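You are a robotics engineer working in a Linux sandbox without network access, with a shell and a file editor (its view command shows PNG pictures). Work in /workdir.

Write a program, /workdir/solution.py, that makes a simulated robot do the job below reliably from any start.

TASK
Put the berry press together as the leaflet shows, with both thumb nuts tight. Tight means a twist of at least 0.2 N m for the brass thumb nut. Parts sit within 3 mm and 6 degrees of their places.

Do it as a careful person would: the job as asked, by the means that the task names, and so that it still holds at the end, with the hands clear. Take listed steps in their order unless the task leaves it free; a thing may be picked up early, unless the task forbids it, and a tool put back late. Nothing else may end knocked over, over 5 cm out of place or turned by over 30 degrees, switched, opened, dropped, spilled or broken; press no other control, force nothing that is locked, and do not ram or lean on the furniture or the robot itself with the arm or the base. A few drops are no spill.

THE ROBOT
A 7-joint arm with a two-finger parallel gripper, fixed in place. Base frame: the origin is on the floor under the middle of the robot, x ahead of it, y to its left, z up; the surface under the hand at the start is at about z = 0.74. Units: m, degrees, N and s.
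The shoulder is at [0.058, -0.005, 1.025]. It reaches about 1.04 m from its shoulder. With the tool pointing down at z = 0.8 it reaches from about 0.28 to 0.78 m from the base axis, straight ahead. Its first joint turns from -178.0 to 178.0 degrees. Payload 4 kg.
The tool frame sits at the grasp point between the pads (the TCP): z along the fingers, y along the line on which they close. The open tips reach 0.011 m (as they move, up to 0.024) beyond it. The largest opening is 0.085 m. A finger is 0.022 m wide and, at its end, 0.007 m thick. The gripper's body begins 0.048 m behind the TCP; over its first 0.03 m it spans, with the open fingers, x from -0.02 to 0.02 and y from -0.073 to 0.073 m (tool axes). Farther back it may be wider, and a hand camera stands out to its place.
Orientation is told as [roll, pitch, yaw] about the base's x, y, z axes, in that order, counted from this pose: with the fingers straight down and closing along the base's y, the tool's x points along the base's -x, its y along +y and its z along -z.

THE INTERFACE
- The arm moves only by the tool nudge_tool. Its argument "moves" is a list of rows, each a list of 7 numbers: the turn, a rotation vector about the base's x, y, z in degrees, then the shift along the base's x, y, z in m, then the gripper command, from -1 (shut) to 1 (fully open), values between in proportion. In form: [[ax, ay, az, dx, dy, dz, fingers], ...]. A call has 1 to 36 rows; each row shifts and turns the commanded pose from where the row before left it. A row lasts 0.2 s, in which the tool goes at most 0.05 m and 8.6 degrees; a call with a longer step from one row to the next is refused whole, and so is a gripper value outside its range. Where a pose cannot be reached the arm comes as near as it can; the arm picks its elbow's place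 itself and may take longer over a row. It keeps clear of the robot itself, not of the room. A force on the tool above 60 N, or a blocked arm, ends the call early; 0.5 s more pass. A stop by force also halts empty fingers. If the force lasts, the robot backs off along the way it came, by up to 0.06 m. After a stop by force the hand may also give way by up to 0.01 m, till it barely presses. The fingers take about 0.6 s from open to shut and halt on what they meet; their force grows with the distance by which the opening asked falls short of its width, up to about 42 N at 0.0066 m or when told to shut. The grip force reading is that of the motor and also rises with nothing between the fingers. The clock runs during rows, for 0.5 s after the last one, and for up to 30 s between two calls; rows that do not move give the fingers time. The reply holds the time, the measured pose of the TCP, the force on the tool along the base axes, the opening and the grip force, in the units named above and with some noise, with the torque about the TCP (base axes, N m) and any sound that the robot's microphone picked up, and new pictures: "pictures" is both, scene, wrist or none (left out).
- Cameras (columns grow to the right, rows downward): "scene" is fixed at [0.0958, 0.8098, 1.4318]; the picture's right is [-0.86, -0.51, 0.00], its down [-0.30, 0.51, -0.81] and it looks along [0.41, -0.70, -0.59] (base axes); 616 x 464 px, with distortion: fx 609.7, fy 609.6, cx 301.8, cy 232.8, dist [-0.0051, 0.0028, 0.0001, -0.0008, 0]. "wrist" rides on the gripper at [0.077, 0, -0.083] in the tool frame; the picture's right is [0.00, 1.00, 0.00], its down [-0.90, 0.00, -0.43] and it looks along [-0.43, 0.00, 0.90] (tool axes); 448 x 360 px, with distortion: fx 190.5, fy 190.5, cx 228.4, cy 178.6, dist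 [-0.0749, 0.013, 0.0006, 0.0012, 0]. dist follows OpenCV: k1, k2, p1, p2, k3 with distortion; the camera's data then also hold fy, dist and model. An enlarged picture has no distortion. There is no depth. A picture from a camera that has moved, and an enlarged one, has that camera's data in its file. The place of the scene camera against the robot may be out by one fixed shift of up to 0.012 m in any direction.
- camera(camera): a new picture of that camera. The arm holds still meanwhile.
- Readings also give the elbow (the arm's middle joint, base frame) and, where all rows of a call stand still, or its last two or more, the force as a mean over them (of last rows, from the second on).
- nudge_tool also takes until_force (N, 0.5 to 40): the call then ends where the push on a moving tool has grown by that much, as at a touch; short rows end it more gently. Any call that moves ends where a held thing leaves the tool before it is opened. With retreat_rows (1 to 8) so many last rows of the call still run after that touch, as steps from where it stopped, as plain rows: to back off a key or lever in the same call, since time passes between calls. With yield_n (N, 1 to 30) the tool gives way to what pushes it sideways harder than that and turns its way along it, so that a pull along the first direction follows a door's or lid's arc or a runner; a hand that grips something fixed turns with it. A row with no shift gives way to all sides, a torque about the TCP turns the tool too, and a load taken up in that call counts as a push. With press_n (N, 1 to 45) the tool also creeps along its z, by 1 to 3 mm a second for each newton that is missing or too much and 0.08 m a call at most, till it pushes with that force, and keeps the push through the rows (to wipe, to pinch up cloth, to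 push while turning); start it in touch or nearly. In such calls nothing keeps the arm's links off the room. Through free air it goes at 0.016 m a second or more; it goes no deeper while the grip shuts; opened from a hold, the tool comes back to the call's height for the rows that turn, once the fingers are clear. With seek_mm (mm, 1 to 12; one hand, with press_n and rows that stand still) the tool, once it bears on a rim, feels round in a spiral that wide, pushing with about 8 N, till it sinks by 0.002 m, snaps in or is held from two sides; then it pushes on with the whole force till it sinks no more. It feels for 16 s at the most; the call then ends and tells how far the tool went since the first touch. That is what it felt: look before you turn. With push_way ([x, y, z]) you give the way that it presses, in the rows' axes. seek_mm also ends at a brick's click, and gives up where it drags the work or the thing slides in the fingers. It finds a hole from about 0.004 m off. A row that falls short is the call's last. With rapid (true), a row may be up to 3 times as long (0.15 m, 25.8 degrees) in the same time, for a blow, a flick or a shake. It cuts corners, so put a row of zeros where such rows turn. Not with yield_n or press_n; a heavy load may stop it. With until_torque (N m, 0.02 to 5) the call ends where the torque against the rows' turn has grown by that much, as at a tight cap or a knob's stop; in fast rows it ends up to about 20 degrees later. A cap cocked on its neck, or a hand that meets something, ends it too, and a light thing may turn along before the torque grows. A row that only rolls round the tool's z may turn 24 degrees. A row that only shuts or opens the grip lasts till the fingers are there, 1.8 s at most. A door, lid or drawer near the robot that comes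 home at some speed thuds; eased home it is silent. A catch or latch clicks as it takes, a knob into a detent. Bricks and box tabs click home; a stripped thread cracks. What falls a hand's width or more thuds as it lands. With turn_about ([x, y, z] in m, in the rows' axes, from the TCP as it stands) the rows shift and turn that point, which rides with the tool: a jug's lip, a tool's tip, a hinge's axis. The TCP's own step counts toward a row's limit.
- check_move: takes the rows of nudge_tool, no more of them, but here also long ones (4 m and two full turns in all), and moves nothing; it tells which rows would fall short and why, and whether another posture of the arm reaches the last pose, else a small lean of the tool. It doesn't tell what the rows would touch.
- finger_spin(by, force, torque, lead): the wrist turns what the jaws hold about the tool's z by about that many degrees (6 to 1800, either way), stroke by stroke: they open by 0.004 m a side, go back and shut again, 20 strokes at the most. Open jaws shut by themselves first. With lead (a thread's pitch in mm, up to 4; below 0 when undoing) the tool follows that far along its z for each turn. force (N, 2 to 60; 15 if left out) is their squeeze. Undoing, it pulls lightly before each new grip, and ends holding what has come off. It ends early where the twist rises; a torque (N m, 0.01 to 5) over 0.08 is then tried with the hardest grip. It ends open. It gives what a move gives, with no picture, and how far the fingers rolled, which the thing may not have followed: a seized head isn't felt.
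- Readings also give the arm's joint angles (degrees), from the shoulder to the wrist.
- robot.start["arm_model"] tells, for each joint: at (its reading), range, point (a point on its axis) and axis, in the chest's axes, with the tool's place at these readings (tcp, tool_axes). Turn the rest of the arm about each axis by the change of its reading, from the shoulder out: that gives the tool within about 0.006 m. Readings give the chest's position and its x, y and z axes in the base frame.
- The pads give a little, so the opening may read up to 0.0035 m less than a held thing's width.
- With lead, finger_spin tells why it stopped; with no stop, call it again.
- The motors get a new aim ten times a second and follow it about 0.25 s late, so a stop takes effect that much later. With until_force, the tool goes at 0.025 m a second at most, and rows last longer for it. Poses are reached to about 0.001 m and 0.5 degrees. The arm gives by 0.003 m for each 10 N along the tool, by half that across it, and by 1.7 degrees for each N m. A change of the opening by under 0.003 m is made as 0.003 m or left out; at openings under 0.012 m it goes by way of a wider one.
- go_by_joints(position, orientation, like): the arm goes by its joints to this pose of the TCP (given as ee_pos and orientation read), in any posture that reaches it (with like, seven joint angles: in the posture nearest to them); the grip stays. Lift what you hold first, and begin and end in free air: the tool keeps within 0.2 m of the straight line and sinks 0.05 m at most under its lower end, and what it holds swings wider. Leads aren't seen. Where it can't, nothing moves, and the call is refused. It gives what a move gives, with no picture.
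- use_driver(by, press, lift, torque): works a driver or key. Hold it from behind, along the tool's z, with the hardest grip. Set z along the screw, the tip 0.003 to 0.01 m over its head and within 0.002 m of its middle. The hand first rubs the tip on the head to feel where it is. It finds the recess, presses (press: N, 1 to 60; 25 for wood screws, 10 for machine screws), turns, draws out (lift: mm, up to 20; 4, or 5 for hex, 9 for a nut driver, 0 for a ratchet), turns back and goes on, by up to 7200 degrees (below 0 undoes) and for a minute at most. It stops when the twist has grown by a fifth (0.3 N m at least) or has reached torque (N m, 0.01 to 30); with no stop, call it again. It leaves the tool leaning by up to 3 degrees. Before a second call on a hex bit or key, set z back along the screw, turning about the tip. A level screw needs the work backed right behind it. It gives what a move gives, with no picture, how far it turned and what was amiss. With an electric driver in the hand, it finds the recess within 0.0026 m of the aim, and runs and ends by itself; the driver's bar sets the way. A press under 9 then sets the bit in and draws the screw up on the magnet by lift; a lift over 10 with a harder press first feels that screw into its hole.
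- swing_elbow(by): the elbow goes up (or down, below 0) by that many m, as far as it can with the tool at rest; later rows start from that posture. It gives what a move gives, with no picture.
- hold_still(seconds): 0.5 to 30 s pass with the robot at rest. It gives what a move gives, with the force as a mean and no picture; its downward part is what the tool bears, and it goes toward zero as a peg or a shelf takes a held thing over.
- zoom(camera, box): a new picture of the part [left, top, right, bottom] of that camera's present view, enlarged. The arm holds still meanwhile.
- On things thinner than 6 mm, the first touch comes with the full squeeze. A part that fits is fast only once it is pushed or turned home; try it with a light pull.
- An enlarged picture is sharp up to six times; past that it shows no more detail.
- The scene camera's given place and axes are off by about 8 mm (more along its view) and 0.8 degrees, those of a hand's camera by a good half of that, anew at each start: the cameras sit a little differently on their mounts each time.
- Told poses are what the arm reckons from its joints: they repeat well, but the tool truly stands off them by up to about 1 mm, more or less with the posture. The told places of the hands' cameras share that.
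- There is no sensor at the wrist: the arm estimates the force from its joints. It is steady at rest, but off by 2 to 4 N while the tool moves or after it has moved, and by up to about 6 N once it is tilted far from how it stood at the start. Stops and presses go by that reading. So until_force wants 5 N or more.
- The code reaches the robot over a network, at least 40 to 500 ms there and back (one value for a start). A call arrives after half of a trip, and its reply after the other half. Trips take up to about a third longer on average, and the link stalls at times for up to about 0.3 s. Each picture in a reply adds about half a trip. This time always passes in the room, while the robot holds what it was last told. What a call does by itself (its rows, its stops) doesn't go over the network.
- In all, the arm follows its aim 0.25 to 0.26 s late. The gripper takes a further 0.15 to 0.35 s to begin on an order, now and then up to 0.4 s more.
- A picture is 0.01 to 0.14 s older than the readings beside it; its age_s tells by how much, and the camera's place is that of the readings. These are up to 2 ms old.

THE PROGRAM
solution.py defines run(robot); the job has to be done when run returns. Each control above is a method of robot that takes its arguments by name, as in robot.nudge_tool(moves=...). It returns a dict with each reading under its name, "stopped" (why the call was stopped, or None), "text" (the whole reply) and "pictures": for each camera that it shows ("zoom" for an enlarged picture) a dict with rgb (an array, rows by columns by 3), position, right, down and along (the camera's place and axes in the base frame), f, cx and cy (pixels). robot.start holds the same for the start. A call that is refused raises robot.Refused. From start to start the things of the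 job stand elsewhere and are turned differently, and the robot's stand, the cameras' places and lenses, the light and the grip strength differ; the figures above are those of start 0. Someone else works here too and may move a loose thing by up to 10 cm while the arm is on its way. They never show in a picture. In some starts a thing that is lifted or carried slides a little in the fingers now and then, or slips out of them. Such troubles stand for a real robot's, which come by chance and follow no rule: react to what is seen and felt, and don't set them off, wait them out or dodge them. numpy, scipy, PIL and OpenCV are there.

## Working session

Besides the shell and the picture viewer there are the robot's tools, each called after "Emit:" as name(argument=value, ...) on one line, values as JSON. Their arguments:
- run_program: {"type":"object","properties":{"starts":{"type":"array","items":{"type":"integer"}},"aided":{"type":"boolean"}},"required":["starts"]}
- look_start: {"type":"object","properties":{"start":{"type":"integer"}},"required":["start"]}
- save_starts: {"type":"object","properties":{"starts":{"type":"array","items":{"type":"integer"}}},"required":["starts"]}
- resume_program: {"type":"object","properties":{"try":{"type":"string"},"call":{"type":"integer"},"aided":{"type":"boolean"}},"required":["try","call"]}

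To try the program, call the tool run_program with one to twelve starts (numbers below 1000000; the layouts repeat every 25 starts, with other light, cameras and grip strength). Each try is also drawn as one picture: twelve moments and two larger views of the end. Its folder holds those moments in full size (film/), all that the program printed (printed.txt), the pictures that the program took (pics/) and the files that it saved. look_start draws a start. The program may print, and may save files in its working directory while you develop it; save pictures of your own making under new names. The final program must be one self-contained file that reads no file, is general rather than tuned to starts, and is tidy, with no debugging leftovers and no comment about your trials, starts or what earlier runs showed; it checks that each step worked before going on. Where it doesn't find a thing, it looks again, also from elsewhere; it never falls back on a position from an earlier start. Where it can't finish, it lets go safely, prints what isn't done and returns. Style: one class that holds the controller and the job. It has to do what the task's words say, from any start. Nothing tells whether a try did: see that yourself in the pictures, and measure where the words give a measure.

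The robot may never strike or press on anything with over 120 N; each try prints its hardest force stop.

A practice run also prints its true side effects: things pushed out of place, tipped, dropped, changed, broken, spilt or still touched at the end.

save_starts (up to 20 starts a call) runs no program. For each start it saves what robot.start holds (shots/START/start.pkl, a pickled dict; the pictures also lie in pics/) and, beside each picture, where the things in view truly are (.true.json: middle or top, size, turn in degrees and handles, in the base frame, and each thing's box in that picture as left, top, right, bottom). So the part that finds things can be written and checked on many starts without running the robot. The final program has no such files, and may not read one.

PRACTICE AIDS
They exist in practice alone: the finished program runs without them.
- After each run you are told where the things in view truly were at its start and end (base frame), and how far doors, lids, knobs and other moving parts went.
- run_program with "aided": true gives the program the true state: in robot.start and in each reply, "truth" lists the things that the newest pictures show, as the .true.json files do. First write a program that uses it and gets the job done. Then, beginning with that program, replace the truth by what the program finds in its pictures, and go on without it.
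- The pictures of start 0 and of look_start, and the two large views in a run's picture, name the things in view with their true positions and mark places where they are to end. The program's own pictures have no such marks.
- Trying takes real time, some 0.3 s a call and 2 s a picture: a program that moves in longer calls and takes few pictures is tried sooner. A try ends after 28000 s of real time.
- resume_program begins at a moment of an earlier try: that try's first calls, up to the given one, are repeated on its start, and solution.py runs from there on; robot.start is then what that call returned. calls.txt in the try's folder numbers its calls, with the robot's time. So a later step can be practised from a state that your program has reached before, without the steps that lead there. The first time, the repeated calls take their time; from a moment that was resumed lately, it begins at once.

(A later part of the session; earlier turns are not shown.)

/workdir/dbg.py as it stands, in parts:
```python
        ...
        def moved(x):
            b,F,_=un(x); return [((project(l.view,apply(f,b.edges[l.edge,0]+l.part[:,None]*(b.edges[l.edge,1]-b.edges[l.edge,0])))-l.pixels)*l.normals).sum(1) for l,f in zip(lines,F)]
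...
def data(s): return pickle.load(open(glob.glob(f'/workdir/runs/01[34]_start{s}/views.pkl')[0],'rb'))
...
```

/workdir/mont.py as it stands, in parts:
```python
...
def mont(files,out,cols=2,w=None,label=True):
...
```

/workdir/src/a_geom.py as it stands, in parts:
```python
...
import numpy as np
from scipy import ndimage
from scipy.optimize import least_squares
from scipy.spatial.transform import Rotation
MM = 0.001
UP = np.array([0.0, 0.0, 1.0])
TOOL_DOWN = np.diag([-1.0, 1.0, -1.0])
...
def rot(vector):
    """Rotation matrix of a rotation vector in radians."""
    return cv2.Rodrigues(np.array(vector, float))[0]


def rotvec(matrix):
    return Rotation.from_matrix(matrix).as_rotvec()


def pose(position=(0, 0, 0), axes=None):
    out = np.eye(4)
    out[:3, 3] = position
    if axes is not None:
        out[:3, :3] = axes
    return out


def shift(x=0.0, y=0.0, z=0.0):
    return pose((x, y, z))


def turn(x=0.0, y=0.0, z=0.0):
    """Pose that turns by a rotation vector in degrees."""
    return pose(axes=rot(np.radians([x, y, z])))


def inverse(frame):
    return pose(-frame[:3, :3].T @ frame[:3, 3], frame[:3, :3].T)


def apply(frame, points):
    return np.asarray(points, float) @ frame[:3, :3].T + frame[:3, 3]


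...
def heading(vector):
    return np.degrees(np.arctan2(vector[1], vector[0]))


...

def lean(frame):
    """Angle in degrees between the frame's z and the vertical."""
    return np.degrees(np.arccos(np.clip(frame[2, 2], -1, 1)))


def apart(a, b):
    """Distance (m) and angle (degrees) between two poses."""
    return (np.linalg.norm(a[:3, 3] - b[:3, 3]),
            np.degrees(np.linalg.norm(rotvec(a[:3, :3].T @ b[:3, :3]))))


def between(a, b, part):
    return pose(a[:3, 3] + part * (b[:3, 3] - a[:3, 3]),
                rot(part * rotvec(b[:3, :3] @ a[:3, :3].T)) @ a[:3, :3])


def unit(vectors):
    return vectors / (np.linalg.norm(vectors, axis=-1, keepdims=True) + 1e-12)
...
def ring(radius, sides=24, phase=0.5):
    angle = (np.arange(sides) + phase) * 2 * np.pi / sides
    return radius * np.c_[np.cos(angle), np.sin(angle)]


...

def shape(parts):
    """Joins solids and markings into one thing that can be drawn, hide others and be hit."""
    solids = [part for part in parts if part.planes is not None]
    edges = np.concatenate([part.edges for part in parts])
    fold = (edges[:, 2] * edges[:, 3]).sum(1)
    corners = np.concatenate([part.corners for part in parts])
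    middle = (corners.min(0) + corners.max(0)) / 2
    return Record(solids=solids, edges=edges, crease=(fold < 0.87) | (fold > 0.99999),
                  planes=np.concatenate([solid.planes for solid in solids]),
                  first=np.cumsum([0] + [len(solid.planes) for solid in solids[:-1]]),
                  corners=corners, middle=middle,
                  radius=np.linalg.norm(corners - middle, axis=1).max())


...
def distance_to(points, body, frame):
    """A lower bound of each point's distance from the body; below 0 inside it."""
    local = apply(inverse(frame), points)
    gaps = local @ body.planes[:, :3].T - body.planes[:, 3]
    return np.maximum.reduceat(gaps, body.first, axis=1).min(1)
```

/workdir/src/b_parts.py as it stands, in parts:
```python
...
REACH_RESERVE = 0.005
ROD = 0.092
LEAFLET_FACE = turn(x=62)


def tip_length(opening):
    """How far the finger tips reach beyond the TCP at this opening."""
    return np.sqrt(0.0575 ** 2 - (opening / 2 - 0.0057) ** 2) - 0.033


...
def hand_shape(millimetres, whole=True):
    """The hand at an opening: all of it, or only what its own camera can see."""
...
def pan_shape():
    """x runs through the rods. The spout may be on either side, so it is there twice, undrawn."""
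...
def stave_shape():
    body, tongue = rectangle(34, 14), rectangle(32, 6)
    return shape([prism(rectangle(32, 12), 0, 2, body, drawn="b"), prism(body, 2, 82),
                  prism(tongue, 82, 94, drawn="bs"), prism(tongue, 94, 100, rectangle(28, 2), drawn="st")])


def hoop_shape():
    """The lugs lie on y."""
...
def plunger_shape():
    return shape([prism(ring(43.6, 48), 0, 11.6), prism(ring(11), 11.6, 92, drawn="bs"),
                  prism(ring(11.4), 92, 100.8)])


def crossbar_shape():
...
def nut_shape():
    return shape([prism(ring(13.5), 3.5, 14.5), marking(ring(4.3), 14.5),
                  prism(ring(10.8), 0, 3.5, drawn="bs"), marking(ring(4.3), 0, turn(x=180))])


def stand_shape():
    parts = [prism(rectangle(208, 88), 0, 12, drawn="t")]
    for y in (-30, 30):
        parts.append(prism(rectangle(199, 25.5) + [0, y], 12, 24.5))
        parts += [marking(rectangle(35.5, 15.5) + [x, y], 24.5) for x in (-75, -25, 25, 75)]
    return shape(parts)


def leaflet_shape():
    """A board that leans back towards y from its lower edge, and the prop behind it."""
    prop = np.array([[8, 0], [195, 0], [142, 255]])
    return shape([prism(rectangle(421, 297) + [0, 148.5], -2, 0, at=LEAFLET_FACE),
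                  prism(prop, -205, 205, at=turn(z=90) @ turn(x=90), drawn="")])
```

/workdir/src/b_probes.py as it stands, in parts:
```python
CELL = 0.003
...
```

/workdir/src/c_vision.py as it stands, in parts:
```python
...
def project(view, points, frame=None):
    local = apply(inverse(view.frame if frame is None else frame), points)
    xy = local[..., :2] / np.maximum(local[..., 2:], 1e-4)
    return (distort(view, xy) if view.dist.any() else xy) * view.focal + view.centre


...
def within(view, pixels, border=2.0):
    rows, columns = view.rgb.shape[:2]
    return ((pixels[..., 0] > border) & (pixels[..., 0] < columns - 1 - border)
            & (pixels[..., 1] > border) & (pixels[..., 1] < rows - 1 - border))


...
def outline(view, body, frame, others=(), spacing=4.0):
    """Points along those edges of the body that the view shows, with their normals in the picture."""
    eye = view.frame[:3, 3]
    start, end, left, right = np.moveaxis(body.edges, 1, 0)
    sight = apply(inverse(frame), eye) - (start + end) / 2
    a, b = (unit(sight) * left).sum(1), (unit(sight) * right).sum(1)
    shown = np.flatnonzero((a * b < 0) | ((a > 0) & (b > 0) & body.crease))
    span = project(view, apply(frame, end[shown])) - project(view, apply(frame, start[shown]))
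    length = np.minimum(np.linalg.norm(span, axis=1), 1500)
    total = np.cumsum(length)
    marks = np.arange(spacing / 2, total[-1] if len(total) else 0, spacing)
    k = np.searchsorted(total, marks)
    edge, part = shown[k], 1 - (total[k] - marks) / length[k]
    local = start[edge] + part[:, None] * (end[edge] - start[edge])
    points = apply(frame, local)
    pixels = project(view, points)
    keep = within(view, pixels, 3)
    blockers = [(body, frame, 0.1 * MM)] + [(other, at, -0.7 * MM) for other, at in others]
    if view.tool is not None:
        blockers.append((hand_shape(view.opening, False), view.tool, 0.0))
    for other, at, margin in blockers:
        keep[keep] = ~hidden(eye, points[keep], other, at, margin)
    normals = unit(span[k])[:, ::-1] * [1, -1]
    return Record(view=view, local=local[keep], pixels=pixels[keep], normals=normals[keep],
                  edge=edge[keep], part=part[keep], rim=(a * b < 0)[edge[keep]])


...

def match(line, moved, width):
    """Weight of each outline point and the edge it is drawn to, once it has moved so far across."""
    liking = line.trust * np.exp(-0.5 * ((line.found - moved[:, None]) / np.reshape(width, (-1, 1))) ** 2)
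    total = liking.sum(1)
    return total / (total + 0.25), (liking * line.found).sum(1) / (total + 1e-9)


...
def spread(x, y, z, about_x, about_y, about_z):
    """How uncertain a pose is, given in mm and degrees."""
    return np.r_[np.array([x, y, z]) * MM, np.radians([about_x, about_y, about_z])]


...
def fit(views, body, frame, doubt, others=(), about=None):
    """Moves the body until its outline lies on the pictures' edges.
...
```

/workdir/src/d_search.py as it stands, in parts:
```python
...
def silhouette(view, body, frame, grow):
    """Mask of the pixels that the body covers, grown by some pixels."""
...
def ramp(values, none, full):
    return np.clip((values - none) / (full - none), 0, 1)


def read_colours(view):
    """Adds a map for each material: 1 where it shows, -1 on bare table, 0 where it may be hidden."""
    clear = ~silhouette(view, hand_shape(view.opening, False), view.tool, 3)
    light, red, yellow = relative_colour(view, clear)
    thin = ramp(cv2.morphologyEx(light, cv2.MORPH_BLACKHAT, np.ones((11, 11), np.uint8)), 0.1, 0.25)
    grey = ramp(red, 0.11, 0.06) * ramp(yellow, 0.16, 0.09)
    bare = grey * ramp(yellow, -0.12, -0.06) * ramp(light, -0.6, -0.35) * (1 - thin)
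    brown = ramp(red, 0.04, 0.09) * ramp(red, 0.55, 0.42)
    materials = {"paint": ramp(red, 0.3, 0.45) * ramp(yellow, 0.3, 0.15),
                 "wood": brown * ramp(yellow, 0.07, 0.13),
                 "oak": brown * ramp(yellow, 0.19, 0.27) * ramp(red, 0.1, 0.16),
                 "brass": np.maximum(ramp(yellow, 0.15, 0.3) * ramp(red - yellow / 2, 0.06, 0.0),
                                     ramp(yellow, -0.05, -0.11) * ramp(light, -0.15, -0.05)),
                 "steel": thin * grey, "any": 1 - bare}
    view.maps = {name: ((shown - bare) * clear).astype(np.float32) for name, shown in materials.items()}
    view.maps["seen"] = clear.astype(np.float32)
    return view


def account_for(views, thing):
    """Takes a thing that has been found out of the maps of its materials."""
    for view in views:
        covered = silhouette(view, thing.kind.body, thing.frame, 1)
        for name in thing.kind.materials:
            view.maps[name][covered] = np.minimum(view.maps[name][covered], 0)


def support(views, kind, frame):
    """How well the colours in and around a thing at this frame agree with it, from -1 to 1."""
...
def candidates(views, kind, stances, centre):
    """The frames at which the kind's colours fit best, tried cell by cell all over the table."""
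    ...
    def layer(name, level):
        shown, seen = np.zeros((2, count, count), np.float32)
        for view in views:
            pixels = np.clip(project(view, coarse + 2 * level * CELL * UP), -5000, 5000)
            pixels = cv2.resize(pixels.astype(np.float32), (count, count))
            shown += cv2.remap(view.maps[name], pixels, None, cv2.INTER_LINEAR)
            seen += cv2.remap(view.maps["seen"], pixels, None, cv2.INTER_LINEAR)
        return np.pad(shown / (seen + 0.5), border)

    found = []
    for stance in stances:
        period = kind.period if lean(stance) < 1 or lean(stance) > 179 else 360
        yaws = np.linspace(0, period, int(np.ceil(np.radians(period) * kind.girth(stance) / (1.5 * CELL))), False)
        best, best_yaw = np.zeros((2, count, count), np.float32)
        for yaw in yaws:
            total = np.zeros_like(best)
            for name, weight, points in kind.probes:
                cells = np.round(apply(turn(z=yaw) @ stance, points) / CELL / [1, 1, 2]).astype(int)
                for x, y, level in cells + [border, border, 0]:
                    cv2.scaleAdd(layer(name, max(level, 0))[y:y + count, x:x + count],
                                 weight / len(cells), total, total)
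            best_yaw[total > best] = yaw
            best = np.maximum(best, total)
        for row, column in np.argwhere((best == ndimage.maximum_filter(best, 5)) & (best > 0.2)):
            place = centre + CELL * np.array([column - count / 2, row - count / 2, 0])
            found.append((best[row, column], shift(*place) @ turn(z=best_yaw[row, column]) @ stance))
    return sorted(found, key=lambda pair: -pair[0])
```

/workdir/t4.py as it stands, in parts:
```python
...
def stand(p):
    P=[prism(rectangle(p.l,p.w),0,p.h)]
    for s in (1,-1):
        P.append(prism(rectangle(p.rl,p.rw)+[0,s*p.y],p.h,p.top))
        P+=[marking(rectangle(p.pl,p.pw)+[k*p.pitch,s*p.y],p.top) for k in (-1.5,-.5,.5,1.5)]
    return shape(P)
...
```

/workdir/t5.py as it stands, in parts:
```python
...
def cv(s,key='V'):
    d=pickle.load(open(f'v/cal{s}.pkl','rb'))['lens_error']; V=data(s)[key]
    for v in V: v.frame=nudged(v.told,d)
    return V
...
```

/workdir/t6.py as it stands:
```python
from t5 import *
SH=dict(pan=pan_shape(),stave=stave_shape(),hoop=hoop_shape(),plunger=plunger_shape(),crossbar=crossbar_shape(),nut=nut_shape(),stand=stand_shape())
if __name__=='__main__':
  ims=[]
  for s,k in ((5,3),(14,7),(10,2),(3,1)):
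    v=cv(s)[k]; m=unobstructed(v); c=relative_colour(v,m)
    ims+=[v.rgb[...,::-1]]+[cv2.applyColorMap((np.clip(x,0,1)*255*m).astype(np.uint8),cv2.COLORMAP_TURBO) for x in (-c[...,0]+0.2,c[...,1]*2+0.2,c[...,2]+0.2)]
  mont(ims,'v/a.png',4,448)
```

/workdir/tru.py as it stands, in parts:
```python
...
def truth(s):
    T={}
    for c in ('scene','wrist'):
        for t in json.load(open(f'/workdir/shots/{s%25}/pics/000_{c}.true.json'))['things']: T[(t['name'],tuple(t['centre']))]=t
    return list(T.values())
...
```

View /workdir/v/a.png

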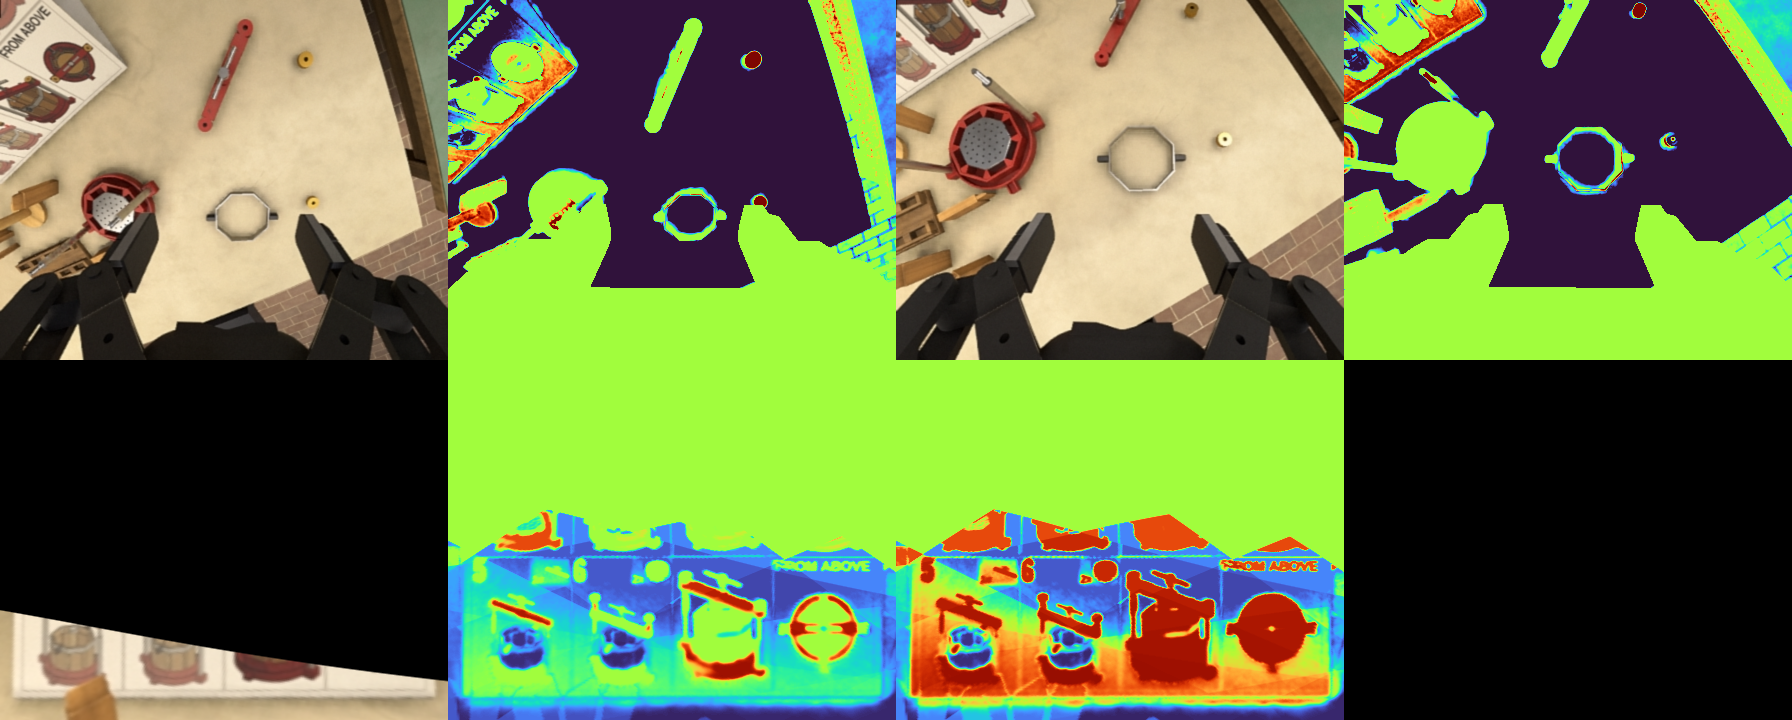

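```bash
cd /workdir && rm src/b_probes.py && python - <<'EOF'
import re
p='src/a_geom.py'; s=open(p).read()
s=s.replace('''def lean(frame):
    """Angle in degrees between the frame's z and the vertical."""
    return np.degrees(np.arccos(np.clip(frame[2, 2], -1, 1)))
''','''def lean(frame):
    """Angle in degrees between the frame's z and the vertical."""
    return np.degrees(np.arccos(np.clip(frame[..., 2, 2], -1, 1)))
''')
s=s.replace('''def shape(parts):
    """Joins solids and markings into one thing that can be drawn, hide others and be hit."""
    solids''','''def moved(part, frame):
    """A solid or marking put in another place."""
    planes = None
    if part.planes is not None:
        normals = part.planes[:, :3] @ frame[:3, :3].T
        planes = np.c_[normals, part.planes[:, 3] + normals @ frame[:3, 3]]
    edges = np.concatenate([apply(frame, part.edges[:, :2]), part.edges[:, 2:] @ frame[:3, :3].T], 1)
    return Record(corners=apply(frame, part.corners), planes=planes, edges=edges)


def skin(solid):
    """Points a few millimetres apart all over a solid."""
    spacing = max(4 * MM, np.ptp(solid.corners, axis=0).max() / 45)

    def sweep(a, b):
        count = int(np.linalg.norm(b - a, axis=-1).max() / spacing) + 2
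        return np.linspace(a, b, count).reshape(-1, 3)

    ends = np.split(solid.corners, 2)
    rims = [sweep(end, np.roll(end, 1, 0)) for end in ends]
    points = [sweep(*rims)] if len(rims[0]) == len(rims[1]) else [sweep(*ends)]
    points = np.concatenate(points + [sweep(rim, rim * 0 + rim.mean(0)) for rim in rims])
    return points[np.unique(np.round(points / spacing * 1.5), axis=0, return_index=True)[1]]


def shape(parts):
    """Joins solids and markings into one thing that can be drawn, hide others and be hit."""
    solids''')
s=s.replace('''    return Record(solids=solids, edges=edges, crease''','''    return Record(parts=parts, solids=solids, edges=edges, crease''')
s=s.replace('''                  corners=corners, middle=middle,
''','''                  corners=corners, middle=middle, low=corners.min(0), high=corners.max(0), skin=None,
''')
s+='''

def surface(body, frame):
    if body.skin is None:
        body.skin = np.concatenate([skin(solid) for solid in body.solids])
    return apply(frame, body.skin)


def clearance(body, frame, points, most=0.03):
    """How near the body comes to any of the points."""
    local = apply(inverse(frame), points)
    near = ((local > body.low - most) & (local < body.high + most)).all(1)
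    return distance_to(points[near], body, frame).min(initial=most)


def lowest(body, frame):
    return apply(frame, body.corners)[:, 2].min()
'''
s=s.replace('''def apart(a, b):''','''def levelled(frame, height):
    """The frame stood upright at this height."""
    return shift(*frame[:2, 3], height) @ turn(z=heading(frame[:, 0]))


def apart(a, b):''')
s=s.replace('''def between(a, b, part):
    return pose(a[:3, 3] + part * (b[:3, 3] - a[:3, 3]),
                rot(part * rotvec(b[:3, :3] @ a[:3, :3].T)) @ a[:3, :3])


''','')
s=s.replace('''    ends = np.split(solid.corners, 2)
    rims = [sweep(end, np.roll(end, 1, 0)) for end in ends]
    points = [sweep(*rims)] if len(rims[0]) == len(rims[1]) else [sweep(*ends)]
    points = np.concatenate(points + [sweep(rim, rim * 0 + rim.mean(0)) for rim in rims])
''','''    ends = np.stack(np.split(solid.corners, 2), 1)
    rims = sweep(ends, np.roll(ends, 1, 0)).reshape(-1, 2, 3)
    points = np.r_[sweep(rims[:, 0], rims[:, 1]), sweep(rims, rims * 0 + rims.mean(0))]
''')
open(p,'w').write(s)

p='src/b_parts.py'; s=open(p).read()
s=s.replace("ROD = 0.092\n","ROD = 0.092\nCELL = 0.003\n")
open(p,'w').write(s)

p='src/c_vision.py'; s=open(p).read()
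s=s.replace("def match(line, moved, width):","def match(line, offset, width):").replace("line.found - moved[:, None]","line.found - offset[:, None]")
s=s.replace("[(other, at, -0.7 * MM) for other, at in others]","[(other.body, other.frame, -0.7 * MM) for other in others]")
open(p,'w').write(s)

p='src/d_search.py'; s=open(p).read()
s=s.replace('''            pixels = np.clip(project(view, coarse + 2 * level * CELL * UP), -5000, 5000)
            pixels = cv2.resize(pixels.astype(np.float32), (count, count))
''','''            pixels = project(view, coarse + 2 * level * CELL * UP).astype(np.float32)
            pixels[~within(view, pixels, -300)] = np.nan
            pixels = np.nan_to_num(cv2.resize(pixels, (count, count)), nan=-9)
''')
s=s.replace("covered = silhouette(view, thing.kind.body, thing.frame, 1)","covered = silhouette(view, thing.body, thing.frame, 1)")
s=s.replace('''        period = kind.period if lean(stance) < 1 or lean(stance) > 179 else 360
        yaws = np.linspace(0, period, int(np.ceil(np.radians(period) * kind.girth(stance) / (1.5 * CELL))), False)
''','''        period = kind.period if lean(stance) < 1 else 360
        girth = np.hypot(*apply(stance, kind.body.corners)[:, :2].T).max()
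        yaws = np.linspace(0, period, int(np.ceil(np.radians(period) * girth / (1.5 * CELL))), False)
''')
s=s.replace('''    return sorted(found, key=lambda pair: -pair[0])
''','''    return [frame for _, frame in sorted(found, key=lambda pair: -pair[0])]


def make_thing(kind, frame):
    return Record(kind=kind, body=kind.body, frame=frame)


def overlaps(thing, others):
    """Whether a good part of the thing lies inside another."""
    inner = apply(thing.frame, np.concatenate([points for _, weight, points in thing.kind.probes if weight > 0]))
    return any((distance_to(inner, other.body, other.frame) < 0).mean() > 0.22 for other in others)


def refit(views, thing, others, loose=0.0, scale=1.0):
    """The thing fitted to the pictures as it rests; loose (0 to 1) also frees its height and lean."""
    swing = np.degrees(CELL / thing.body.radius)
    doubt = spread(3, 3, 0.6 + 4 * loose, 0.1 + 1.5 * swing * loose, 0.1 + 1.5 * swing * loose, swing) * scale
    found = fit(views, thing.body, thing.frame, doubt, [other for other in others if other is not thing])
    return Record(kind=thing.kind, body=thing.body, frame=found.frame, score=found.score,
                  shown=sum(len(line.local) for line in found.lines))


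def lookalikes(thing):
    """The thing, and the thing end for end where that has much the same outline and could rest so."""
    middle = shift(*thing.body.middle)
    frames = [thing.frame @ middle @ flip @ inverse(middle) for flip in thing.kind.flips]
    return [thing] + [make_thing(thing.kind, frame) for frame in frames if thing.kind is NUT or lean(frame) < 120]


def find(views, kind, count, known, centre, awkward=False):
    """Up to count things of a kind, other than the known ones: on the table or the stand, or anyhow."""
    stands = [thing for thing in known if thing.kind is STAND]
    trials = []
    for frame in candidates(views, kind, kind.awkward if awkward else kind.stances, centre):
        thing = make_thing(kind, frame)
        if len(trials) >= (40 if awkward else 8) + 6 * count:
            break
        if lowest(kind.body, frame) > centre[2] + 5 * MM and not awkward:
            foot = [[*apply(frame, kind.body.middle)[:2], centre[2] + 6 * MM]]
            if not any(distance_to(foot, stand.body, stand.frame)[0] < 0 for stand in stands):
                continue
        if not overlaps(thing, known):
            trials += [refit(views, alike, known, float(awkward)) for alike in lookalikes(thing)]
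    for trial in trials:
        trial.support = support(views, kind, trial.frame)
    found = []
    for trial in sorted(trials, key=lambda trial: -2 * trial.score - trial.support):
        if len(found) < count and not overlaps(trial, known + found):
            again = refit(views, trial, known + found, float(awkward), 0.3)
            if again.score > 0.4 and trial.support > 0.2 and again.score + trial.support > 0.78:
                found.append(again)
    for thing in found:
        account_for(views, thing)
    return found
''')
open(p,'w').write(s)
EOF
cat > src/b_zkinds.py <<'EOF'
# ---------------------------------------------------------------- how each thing looks, is held and is fitted

def lattice(xs, ys, zs):
    return np.array(list(itertools.product(xs, ys, zs))) * MM


def circle(radius, count, height):
    return np.c_[ring(radius, count), np.full(count, height)] * MM


def on_leaflet(*spots):
    return apply(LEAFLET_FACE, np.c_[spots, np.zeros(len(spots))] * MM)


def site(at, across, width, sideways, heights, cost=0.0):
    """A place to grip: its point, the closing line's angle from y, the width there and the face touched."""
    frame = shift(*np.array(at) * MM) @ turn(z=across) @ pose(axes=TOOL_DOWN)
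    face = lattice(np.arange(-sideways, sideways + 1, 2), [0], at[2] - np.arange(heights[0], heights[1] + 1, 2))
    return Record(frame=frame, width=width * MM, face=face, cost=cost)


def make_kind(name, body, period, materials, probes, lying=(), leaning=(), raised=(), flips=(), sites=(), **fitting):
    """A kind of thing.

    period: the turn about z after which it looks the same. probes: (material, weight, points in or
    around it). lying, leaning: its other attitudes, on a level top and against something. raised:
    heights on the stand. fitting: its seats in the pan's frame, how far above one it first touches
    (mouth) and is clear of everything (clear), the push for it and the steepest hand for it.
    """
    def resting(attitudes, heights):
        return [shift(*-apply(at, body.middle)[:2], height * MM - lowest(body, at)) @ at
                for at in attitudes for height in heights]

    level = [np.eye(4), *lying]
    stances = [np.eye(4)] + resting(level, (0, *raised))[1:]
    return Record(name=name, body=body, period=period, materials=materials, probes=probes, stances=stances,
                  awkward=resting(level + list(leaning), (0, 13, 26, 38)), flips=flips, sites=sites, grips=None,
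                  **fitting)


PAN = make_kind(
    "pan", pan_shape(), 180, ["paint", "brass", "steel", "wood", "oak"],
    [("paint", 0.5, circle(72, 12, 25)), ("paint", 0.2, lattice((-98, 98), (-9, 9), [14])),
     ("paint", -0.3, circle(100, 10, 12))])
LEAFLET = make_kind(
    "leaflet", leaflet_shape(), 360, ["paint", "brass", "steel", "wood", "oak"],
    [("paint", 0.45, on_leaflet((20, 42), (50, 25), (72, 34), (121, 70), (177, 73), (52, 103), (-150, 87))),
     ("any", 0.3, on_leaflet((-200, 4), (-150, 25), (-50, 25), (50, 60), (150, 50), (150, 85), (200, 4))),
     ("any", -0.25, np.r_[lattice((-200, -100, 0, 100, 200), [-12], [0]), lattice((-222, 222), (0, 15), [0])])])
STAND = make_kind(
    "stand", stand_shape(), 180, ["wood", "steel", "brass"],
    [("wood", 0.6, lattice((-95, -50, 0, 50, 95), (-37, 0, 37), [14])),
     ("wood", -0.4, np.r_[lattice((-85, -30, 30, 85), (-54, 54), [12]), lattice((-114, 114), (-30, 0, 30), [12])])])
STAVE = make_kind(
    "stave", stave_shape(), 180, ["oak", "brass", "steel"],
    [("oak", 0.6, lattice((-11, 11), [0], (14, 32, 52, 72, 88))),
     ("oak", -0.4, np.r_[lattice((-24, 24), [0], (25, 75)), lattice((-9, 9), (-14, 14), (25, 75)),
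                         lattice([0], [0], (-8, 108))])],
    lying=[turn(x=90), turn(y=90)], raised=(12, 24.5), flips=[turn(y=180)],
    leaning=[turn(**{axis: angle}) for axis in "xy" for angle in (15, 30, 45, 60, 75)],
    sites=[site((0, 0, z), across, width, sideways, (3, 81), cost + abs(z - 72) / 60)
           for z in (72, 56, 40) for across, width, sideways, cost in ((0, 14, 16, 0), (90, 34, 6, 0.2))],
    seats=[turn(z=angle) @ shift(0.053, 0, 0.014) @ turn(z=90) for angle in range(0, 360, 45)],
    mouth=0.024, clear=0.112, push=14, steepest=31)
HOOP = make_kind(
    "hoop", hoop_shape(), 180, ["steel", "brass"],
    [("steel", 0.4, circle(59, 16, 7)), ("any", 0.2, lattice([0], (-76, -68, 68, 76), [8])),
     ("any", -0.2, circle(42, 8, 6)), ("any", -0.2, circle(74, 8, 6))],
    leaning=[turn(z=-angle) @ turn(x=slope) @ turn(z=angle) for slope in (10, 20, 32) for angle in range(0, 180, 45)],
    sites=[site((0, y, 8), 90, 12, 8, (2, 14), abs(y) / 20 - 3.6) for y in (-77, -72, 72, 77)]
    + [site((*ring(58.2, 8, 0)[k], 8), 45 * k + 90, 2.6, 16, (0, 16), 4) for k in (0, 1, 3, 4, 5, 7)],
    seats=[shift(z=0.096)], mouth=0.018, clear=0.045, push=14, steepest=31)
PLUNGER = make_kind(
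    "plunger", plunger_shape(), 15, ["wood", "oak", "steel", "brass"],
    [("wood", 0.35, circle(35, 10, 8)), ("wood", 0.2, lattice([0], [0], (35, 55, 75))),
     ("wood", -0.3, circle(52, 10, 6)), ("wood", -0.15, circle(22, 6, 70))],
    lying=[turn(x=110)], leaning=[turn(x=angle) for angle in (12, 25, 40, 90)],
    sites=[site((0, 0, z), across, 22.6, 0, (20, 100), (88 - z) / 30) for z in (88, 60) for across in range(0, 180, 15)],
    seats=[shift(z=0.038)], mouth=0.076, clear=0.1, push=12, steepest=31)
CROSSBAR = make_kind(
    "crossbar", crossbar_shape(), 180, ["paint", "steel", "brass"],
    [("paint", 0.6, lattice((-98, -78, -58, -25, 25, 58, 78, 98), (-6, 6), [8])),
     ("paint", -0.4, np.r_[lattice((-90, -30, 30, 90), (-22, 22), [6]), lattice((-115, 115), [0], [6])])],
    lying=[turn(x=95)], leaning=[turn(y=slope) @ turn(x=roll) for slope in (-20, -10, 10, 20) for roll in (0, 95)],
    sites=[site((x, 0, 8), 0, 25, 20, (0, 14), abs(x) / 25) for x in (-55, 0, 55)]
    + [site((0, 0, 17), 0, 25, 4, (0, 22), 1)],
    seats=[shift(z=0.146)], mouth=0.023, clear=0.045, push=14, steepest=31)
NUT = make_kind(
    "nut", nut_shape(), 15, ["brass", "oak", "steel"],
    [("brass", 0.6, circle(9, 6, 10)), ("any", -0.4, circle(21, 8, 6))],
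    lying=[turn(x=90)], leaning=[turn(x=angle) for angle in (25, 55)], raised=(12,), flips=[turn(x=180)],
    sites=[site((0, 0, 9), across, 27, 0, (4, 14)) for across in range(0, 180, 15)],
    seats=[shift(x, 0, 0.16) for x in (-ROD, ROD)], mouth=0.01, clear=0.035, push=10, steepest=3)
PARTS = (STAVE, HOOP, PLUNGER, CROSSBAR, NUT)


def grips_of(kind):
    """Ways to hold a thing: the tool in its frame as it closes (take) and once it holds it (hold).

    The two differ where the hand leans across its closing line and the pads square the thing up.
    """
    if kind.grips is None:
        kind.grips = []
        for place, pitch, side, depth in itertools.product(
                kind.sites, range(-180, 180, 15), (0, 180), np.array([16, 10, 5.5, 2, -2, -5]) * MM):
            attitude = turn(y=pitch) @ turn(z=side)
            x, _, z = apply(inverse(attitude), place.face).T
            touched = place.face[(abs(x) < 0.0111) & (z < depth) & (z > depth - 0.038)]
            size = np.sqrt(touched.var(0).sum()) if len(touched) > 2 else 0
            if size > 1.5 * MM:
                back = shift(z=depth - tip_length(place.width))
                hold = place.frame @ attitude @ back
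                if clearance(hand_shape(round(place.width / MM) + 3), hold, surface(kind.body, np.eye(4))) > 0:
                    kind.grips += [Record(take=place.frame @ attitude @ turn(x=roll) @ back, hold=hold,
                                          width=place.width, cost=place.cost + 6 * MM / size + abs(roll) / 2)
                                   for roll in (0, -8, 8, -15, 15)]
    return kind.grips
EOF
cat > t8.py <<'EOF'
from t6 import *
np.set_printoptions(linewidth=200,suppress=True,precision=3)
def terr(s,kind,f):
    c=apply(f,kind.body.middle); T=[t for t in truth(s) if t['name'].endswith(kind.name)]
    if not T: return -1
    return min(np.linalg.norm(c-t['centre']) for t in T)*1000
if __name__=='__main__':
  for s in map(int,sys.argv[1:]):
    V=[read_colours(v) for v in cv(s)]; az=data(s)['az']; centre=apply(turn(z=az),[0.55,0,0.74])+[0.058,0,0]
    things=[]; out=[]; t0=time.time()
    for kind,n in ((PAN,1),(LEAFLET,1),(STAND,1),(PLUNGER,1),(CROSSBAR,1),(HOOP,1),(STAVE,8),(NUT,2)):
        F=find(V,kind,n,things,centre); things+=F
        out.append(f'{kind.name[:3]}{len(F)}:{min([t.score for t in F],default=0):.2f}/{max([terr(s,kind,t.frame) for t in F],default=0):.0f}')
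    print(s,f'{time.time()-t0:.0f}s',*out,[round(lean(t.frame)) for t in things if lean(t.frame)>2])
    pickle.dump([(t.kind.name,t.frame) for t in things],open(f'v/things{s}.pkl','wb'))
EOF
python t8.py 0 1 2 3 5 6 8 9 10 14 16 17 18 2>&1 | tail -20; python -c "
from dbg import *
for k in PARTS:
    t0=time.time(); print(k.name,len(grips_of(k)),len(surface(k.body,np.eye(4))),round(time.time()-t0,1))
print([len(surface(k.body,np.eye(4))) for k in (PAN,LEAFLET,STAND)])
"; df -h /workdir | tail -1; du -sh runs
```

```text
0 20s pan1:0.57/10 lea1:0.65/4 sta1:0.57/1 plu1:0.63/2 cro1:0.57/1 hoo1:0.58/2 sta7:0.44/2 nut2:0.64/2 []
1 19s pan1:0.52/9 lea1:0.56/-1 sta1:0.55/-1 plu1:0.57/1 cro1:0.56/1 hoo1:0.54/1 sta7:0.46/2 nut2:0.61/1 []
2 17s pan1:0.58/9 lea1:0.61/-1 sta1:0.58/1 plu1:0.64/2 cro1:0.59/1 hoo1:0.56/1 sta8:0.44/1 nut1:0.64/1 [90]
3 16s pan1:0.61/10 lea1:0.67/-1 sta1:0.60/-1 plu1:0.68/2 cro1:0.61/1 hoo1:0.59/1 sta8:0.56/2 nut2:0.61/1 []
5 16s pan1:0.58/9 lea1:0.61/-1 sta1:0.55/-1 plu1:0.63/1 cro1:0.58/1 hoo1:0.58/1 sta8:0.54/1 nut2:0.63/1 [90]
6 16s pan1:0.60/11 lea1:0.67/-1 sta1:0.56/3 plu1:0.61/3 cro1:0.60/3 hoo1:0.57/3 sta8:0.58/3 nut2:0.61/3 []
8 17s pan1:0.57/10 lea1:0.63/-1 sta1:0.56/-1 plu1:0.66/1 cro1:0.57/1 hoo1:0.54/1 sta8:0.51/2 nut2:0.67/1 [90]
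9 16s pan1:0.52/9 lea1:0.66/-1 sta1:0.51/2 plu1:0.62/2 cro1:0.54/2 hoo1:0.55/1 sta8:0.52/2 nut2:0.61/2 [90]
10 19s pan1:0.61/11 lea1:0.67/-1 sta1:0.63/-1 plu1:0.66/3 cro1:0.62/1 hoo1:0.63/1 sta7:0.40/3 nut2:0.65/2 [90, 90]
14 15s pan1:0.55/9 lea1:0.62/-1 sta1:0.53/-1 plu1:0.64/1 cro1:0.58/0 hoo1:0.61/2 sta8:0.40/3 nut2:0.60/1 []
16 16s pan1:0.54/10 lea1:0.63/-1 sta1:0.50/1 plu1:0.62/2 cro1:0.56/2 hoo1:0.55/2 sta8:0.45/3 nut2:0.57/2 [90]
17 17s pan1:0.56/10 lea1:0.64/-1 sta1:0.53/-1 plu1:0.64/1 cro1:0.59/1 hoo1:0.57/1 sta7:0.49/1 nut2:0.65/0 []
18 16s pan1:0.55/9 lea1:0.61/-1 sta1:0.55/1 plu1:0.65/1 cro1:0.59/1 hoo1:0.55/2 sta8:0.41/3 nut2:0.62/2 []
stave 7030 1098 1.8
hoop 7660 1756 2.7
plunger 20400 2078 9.9
crossbar 3180 2482 2.0
nut 11520 284 0.9
[10592, 9532, 6454]
/dev/vda        252G  1.8G   80G   3% /
380M	runs
```

```bash
cd /workdir && python - <<'EOF'
p='src/d_search.py'; s=open(p).read()
s=s.replace('''    swing = np.degrees(CELL / thing.body.radius)
    doubt = spread(3, 3, 0.6 + 4 * loose, 0.1 + 1.5 * swing * loose, 0.1 + 1.5 * swing * loose, swing) * scale
''','''    tip = 0.1 + 1.5 * loose * np.degrees(CELL / thing.body.radius)
    doubt = spread(3, 3, 0.6 + 4 * loose, tip, tip, np.degrees(CELL / girth(thing.body, thing.frame))) * scale
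''')
s=s.replace('''        girth = np.hypot(*apply(stance, kind.body.corners)[:, :2].T).max()
        yaws = np.linspace(0, period, int(np.ceil(np.radians(period) * girth / (1.5 * CELL))), False)
''','''        turns = np.ceil(np.radians(period) * girth(kind.body, stance) / (1.5 * CELL))
        yaws = np.linspace(0, period, int(turns), endpoint=False)
''')
s=s.replace('''            pixels = np.nan_to_num(cv2.resize(pixels, (count, count)), nan=-9)
''','''            pixels = cv2.patchNaNs(cv2.resize(pixels, (count, count)), -9)
''')
s=s.replace("            best_yaw[total > best] = yaw\n","            np.putmask(best_yaw, total > best, yaw)\n")
s=s.replace("(best == ndimage.maximum_filter(best, 5)) & (best > 0.2)","(best == cv2.dilate(best, np.ones((5, 5), np.uint8))) & (best > 0.15)")
open(p,'w').write(s)
p='src/a_geom.py'; s=open(p).read()
s+='''

def girth(body, frame):
    """How far the body reaches sideways from its middle."""
    return np.hypot(*(apply(frame, body.corners) - apply(frame, body.middle))[:, :2].T).max()
'''
s=s.replace("from scipy import ndimage\n","")
open(p,'w').write(s)
EOF
python t8.py 0 1 2 10 14 16 17 18 2>&1 | tail -20; cat > t9.py <<'EOF'
from t8 import *
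V=[read_colours(v) for v in cv(2)]
f=shift(0.413,-0.419,0.74); t=refit(V,make_thing(NUT,f),[]); print(t.score,support(V,NUT,t.frame),t.frame[:3,3])
ims=[]
for v in V:
    c=project(v,t.frame[:3,3]+[0,0,.007])
    if within(v,c,12):
        x,y=c.astype(int); col=lambda m: cv2.applyColorMap(((m+1)*127).astype(np.uint8),cv2.COLORMAP_TURBO)
        ims.append(np.concatenate([i[y-12:y+12,x-12:x+12] for i in (v.rgb[...,::-1],col(v.maps['brass']),col(v.maps['any']))]))
mont(ims,'v/a.png',10,96)
EOF
python t9.py
```

```text
0 20s pan1:0.57/10 lea1:0.65/4 sta1:0.57/1 plu1:0.63/2 cro1:0.57/1 hoo1:0.58/2 sta7:0.55/2 nut2:0.64/2 []
1 17s pan1:0.52/9 lea1:0.64/-1 sta1:0.55/-1 plu1:0.57/1 cro1:0.42/10 hoo1:0.54/1 sta8:0.51/2 nut2:0.62/1 []
2 17s pan1:0.58/9 lea1:0.61/-1 sta1:0.57/1 plu1:0.64/2 cro1:0.59/1 hoo1:0.56/1 sta8:0.55/1 nut1:0.64/1 [90]
10 19s pan1:0.61/11 lea1:0.67/-1 sta1:0.63/-1 plu1:0.66/3 cro1:0.62/1 hoo1:0.63/1 sta8:0.61/3 nut2:0.65/1 [90, 90]
14 16s pan1:0.55/9 lea1:0.62/-1 sta1:0.53/-1 plu1:0.64/1 cro1:0.58/0 hoo1:0.61/2 sta8:0.53/1 nut2:0.60/1 []
16 17s pan1:0.54/10 lea1:0.62/-1 sta1:0.50/1 plu1:0.62/2 cro1:0.56/2 hoo1:0.55/2 sta8:0.52/2 nut2:0.57/2 [90]
17 19s pan1:0.56/10 lea1:0.64/-1 sta1:0.53/-1 plu1:0.64/1 cro1:0.59/1 hoo1:0.57/1 sta8:0.49/1 nut2:0.65/0 []
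18 16s pan1:0.55/9 lea1:0.61/-1 sta1:0.55/1 plu1:0.65/1 cro1:0.59/1 hoo1:0.55/2 sta8:0.56/1 nut2:0.62/2 []
0.6765111485966513 0.27927205 [ 0.412 -0.418  0.74 ]
```

View /workdir/v/a.png

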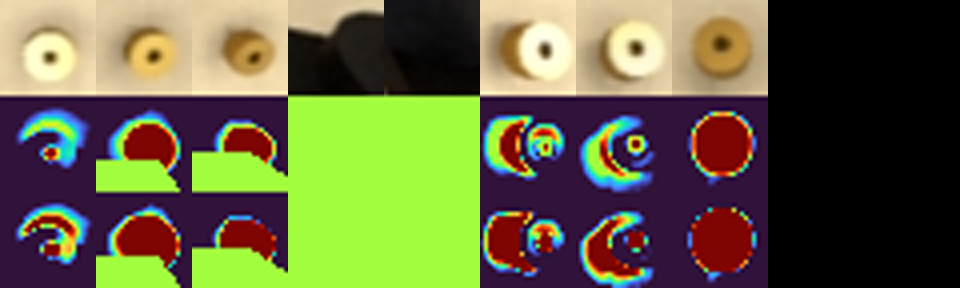

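```bash
cd /workdir && python - <<'EOF'
p='src/d_search.py'; s=open(p).read()
s=s.replace('''    bare = grey * ramp(yellow, -0.12, -0.06) * ramp(light, -0.6, -0.35) * (1 - thin)
''','''    glare = np.maximum(ramp(light, 0.07, 0.14), ramp(yellow, -0.05, -0.11) * ramp(light, -0.15, -0.05))
    bare = grey * ramp(yellow, -0.12, -0.06) * ramp(light, -0.6, -0.35) * (1 - thin) * (1 - glare)
''')
s=s.replace('''np.maximum(ramp(yellow, 0.15, 0.3) * ramp(red - yellow / 2, 0.06, 0.0),
                                     ramp(yellow, -0.05, -0.11) * ramp(light, -0.15, -0.05)),''','''np.maximum(ramp(yellow, 0.15, 0.3) * ramp(red - yellow / 2, 0.06, 0.0), glare),''')
i=s.index("    for trial in trials:\n        trial.support"); j=s.index("    for thing in found:\n        account_for")
s=s[:i]+'''    for trial in trials:
        trial.support = support(views, kind, trial.frame)
    found = []
    for trial in sorted(trials, key=lambda trial: -2 * trial.score - trial.support):
        if len(found) < count and trial.support > 0.2 and not overlaps(trial, known + found):
            best = polish(views, trial, known + found, float(awkward))
            if best.score > 0.4 and best.score + support(views, kind, best.frame) > 0.8:
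                found.append(best)
'''+s[j:]
s=s.replace('''def lookalikes(thing):''','''def polish(views, thing, others, loose=0.0):
    """The best of several fits that begin a little turned."""
    middle = shift(*apply(thing.frame, thing.body.middle))
    step = np.degrees(2 * CELL / girth(thing.body, thing.frame))
    starts = [middle @ turn(z=k * step) @ inverse(middle) @ thing.frame for k in (0, -1, 1, -2, 2)]
    best = max((refit(views, Record(**{**vars(thing), "frame": start}), others, loose) for start in starts),
               key=lambda result: result.score)
    return refit(views, best, others, loose, 0.3)


def lookalikes(thing):''')
s=s.replace("if len(trials) >= (40 if awkward else 8) + 6 * count:","if len(trials) >= (40 if awkward else 4) + 5 * count:")
open(p,'w').write(s)
EOF
python t8.py 0 1 2 3 5 6 8 9 10 14 16 17 18 2>&1 | tail -20
```

```text
0 22s pan1:0.57/11 lea1:0.68/4 sta1:0.57/2 plu1:0.64/2 cro1:0.57/2 hoo1:0.58/2 sta8:0.55/2 nut2:0.64/2 []
1 20s pan1:0.52/9 lea1:0.57/-1 sta1:0.55/-1 plu1:0.57/1 cro1:0.56/1 hoo1:0.54/1 sta8:0.51/2 nut2:0.63/1 []
2 20s pan1:0.58/9 lea1:0.65/-1 sta1:0.58/1 plu1:0.64/2 cro1:0.59/1 hoo1:0.56/1 sta8:0.55/1 nut2:0.64/1 [90]
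3 21s pan1:0.61/10 lea1:0.68/-1 sta1:0.60/-1 plu1:0.68/2 cro1:0.60/1 hoo1:0.59/1 sta8:0.57/2 nut2:0.62/1 []
5 21s pan1:0.58/9 lea1:0.62/-1 sta1:0.55/-1 plu1:0.64/1 cro1:0.58/1 hoo1:0.59/1 sta8:0.56/1 nut2:0.63/1 [90]
6 20s pan1:0.60/11 lea1:0.67/-1 sta1:0.56/3 plu1:0.61/3 cro1:0.61/3 hoo1:0.58/3 sta8:0.59/3 nut2:0.62/3 []
8 20s pan1:0.58/10 lea1:0.63/-1 sta1:0.56/-1 plu1:0.66/1 cro1:0.57/1 hoo1:0.54/1 sta8:0.56/2 nut2:0.67/1 [90]
9 21s pan1:0.52/9 lea1:0.70/-1 sta1:0.51/2 plu1:0.63/2 cro1:0.55/2 hoo1:0.55/1 sta8:0.52/2 nut2:0.61/1 [90]
10 21s pan1:0.61/11 lea1:0.67/-1 sta1:0.63/-1 plu1:0.67/3 cro1:0.62/1 hoo1:0.63/1 sta8:0.61/3 nut2:0.65/2 [90, 90]
14 19s pan1:0.55/9 lea1:0.63/-1 sta1:0.53/-1 plu1:0.64/1 cro1:0.58/1 hoo1:0.61/2 sta8:0.54/1 nut2:0.61/1 []
16 19s pan1:0.54/10 lea1:0.63/-1 sta1:0.50/1 plu1:0.62/2 cro1:0.57/2 hoo1:0.55/2 sta8:0.52/2 nut2:0.58/2 [90]
17 21s pan1:0.56/10 lea1:0.70/-1 sta1:0.53/-1 plu1:0.64/1 cro1:0.59/1 hoo1:0.57/1 sta8:0.49/1 nut2:0.65/1 []
18 19s pan1:0.55/9 lea1:0.62/-1 sta1:0.55/1 plu1:0.65/1 cro1:0.59/1 hoo1:0.55/2 sta8:0.56/1 nut2:0.63/2 []
```

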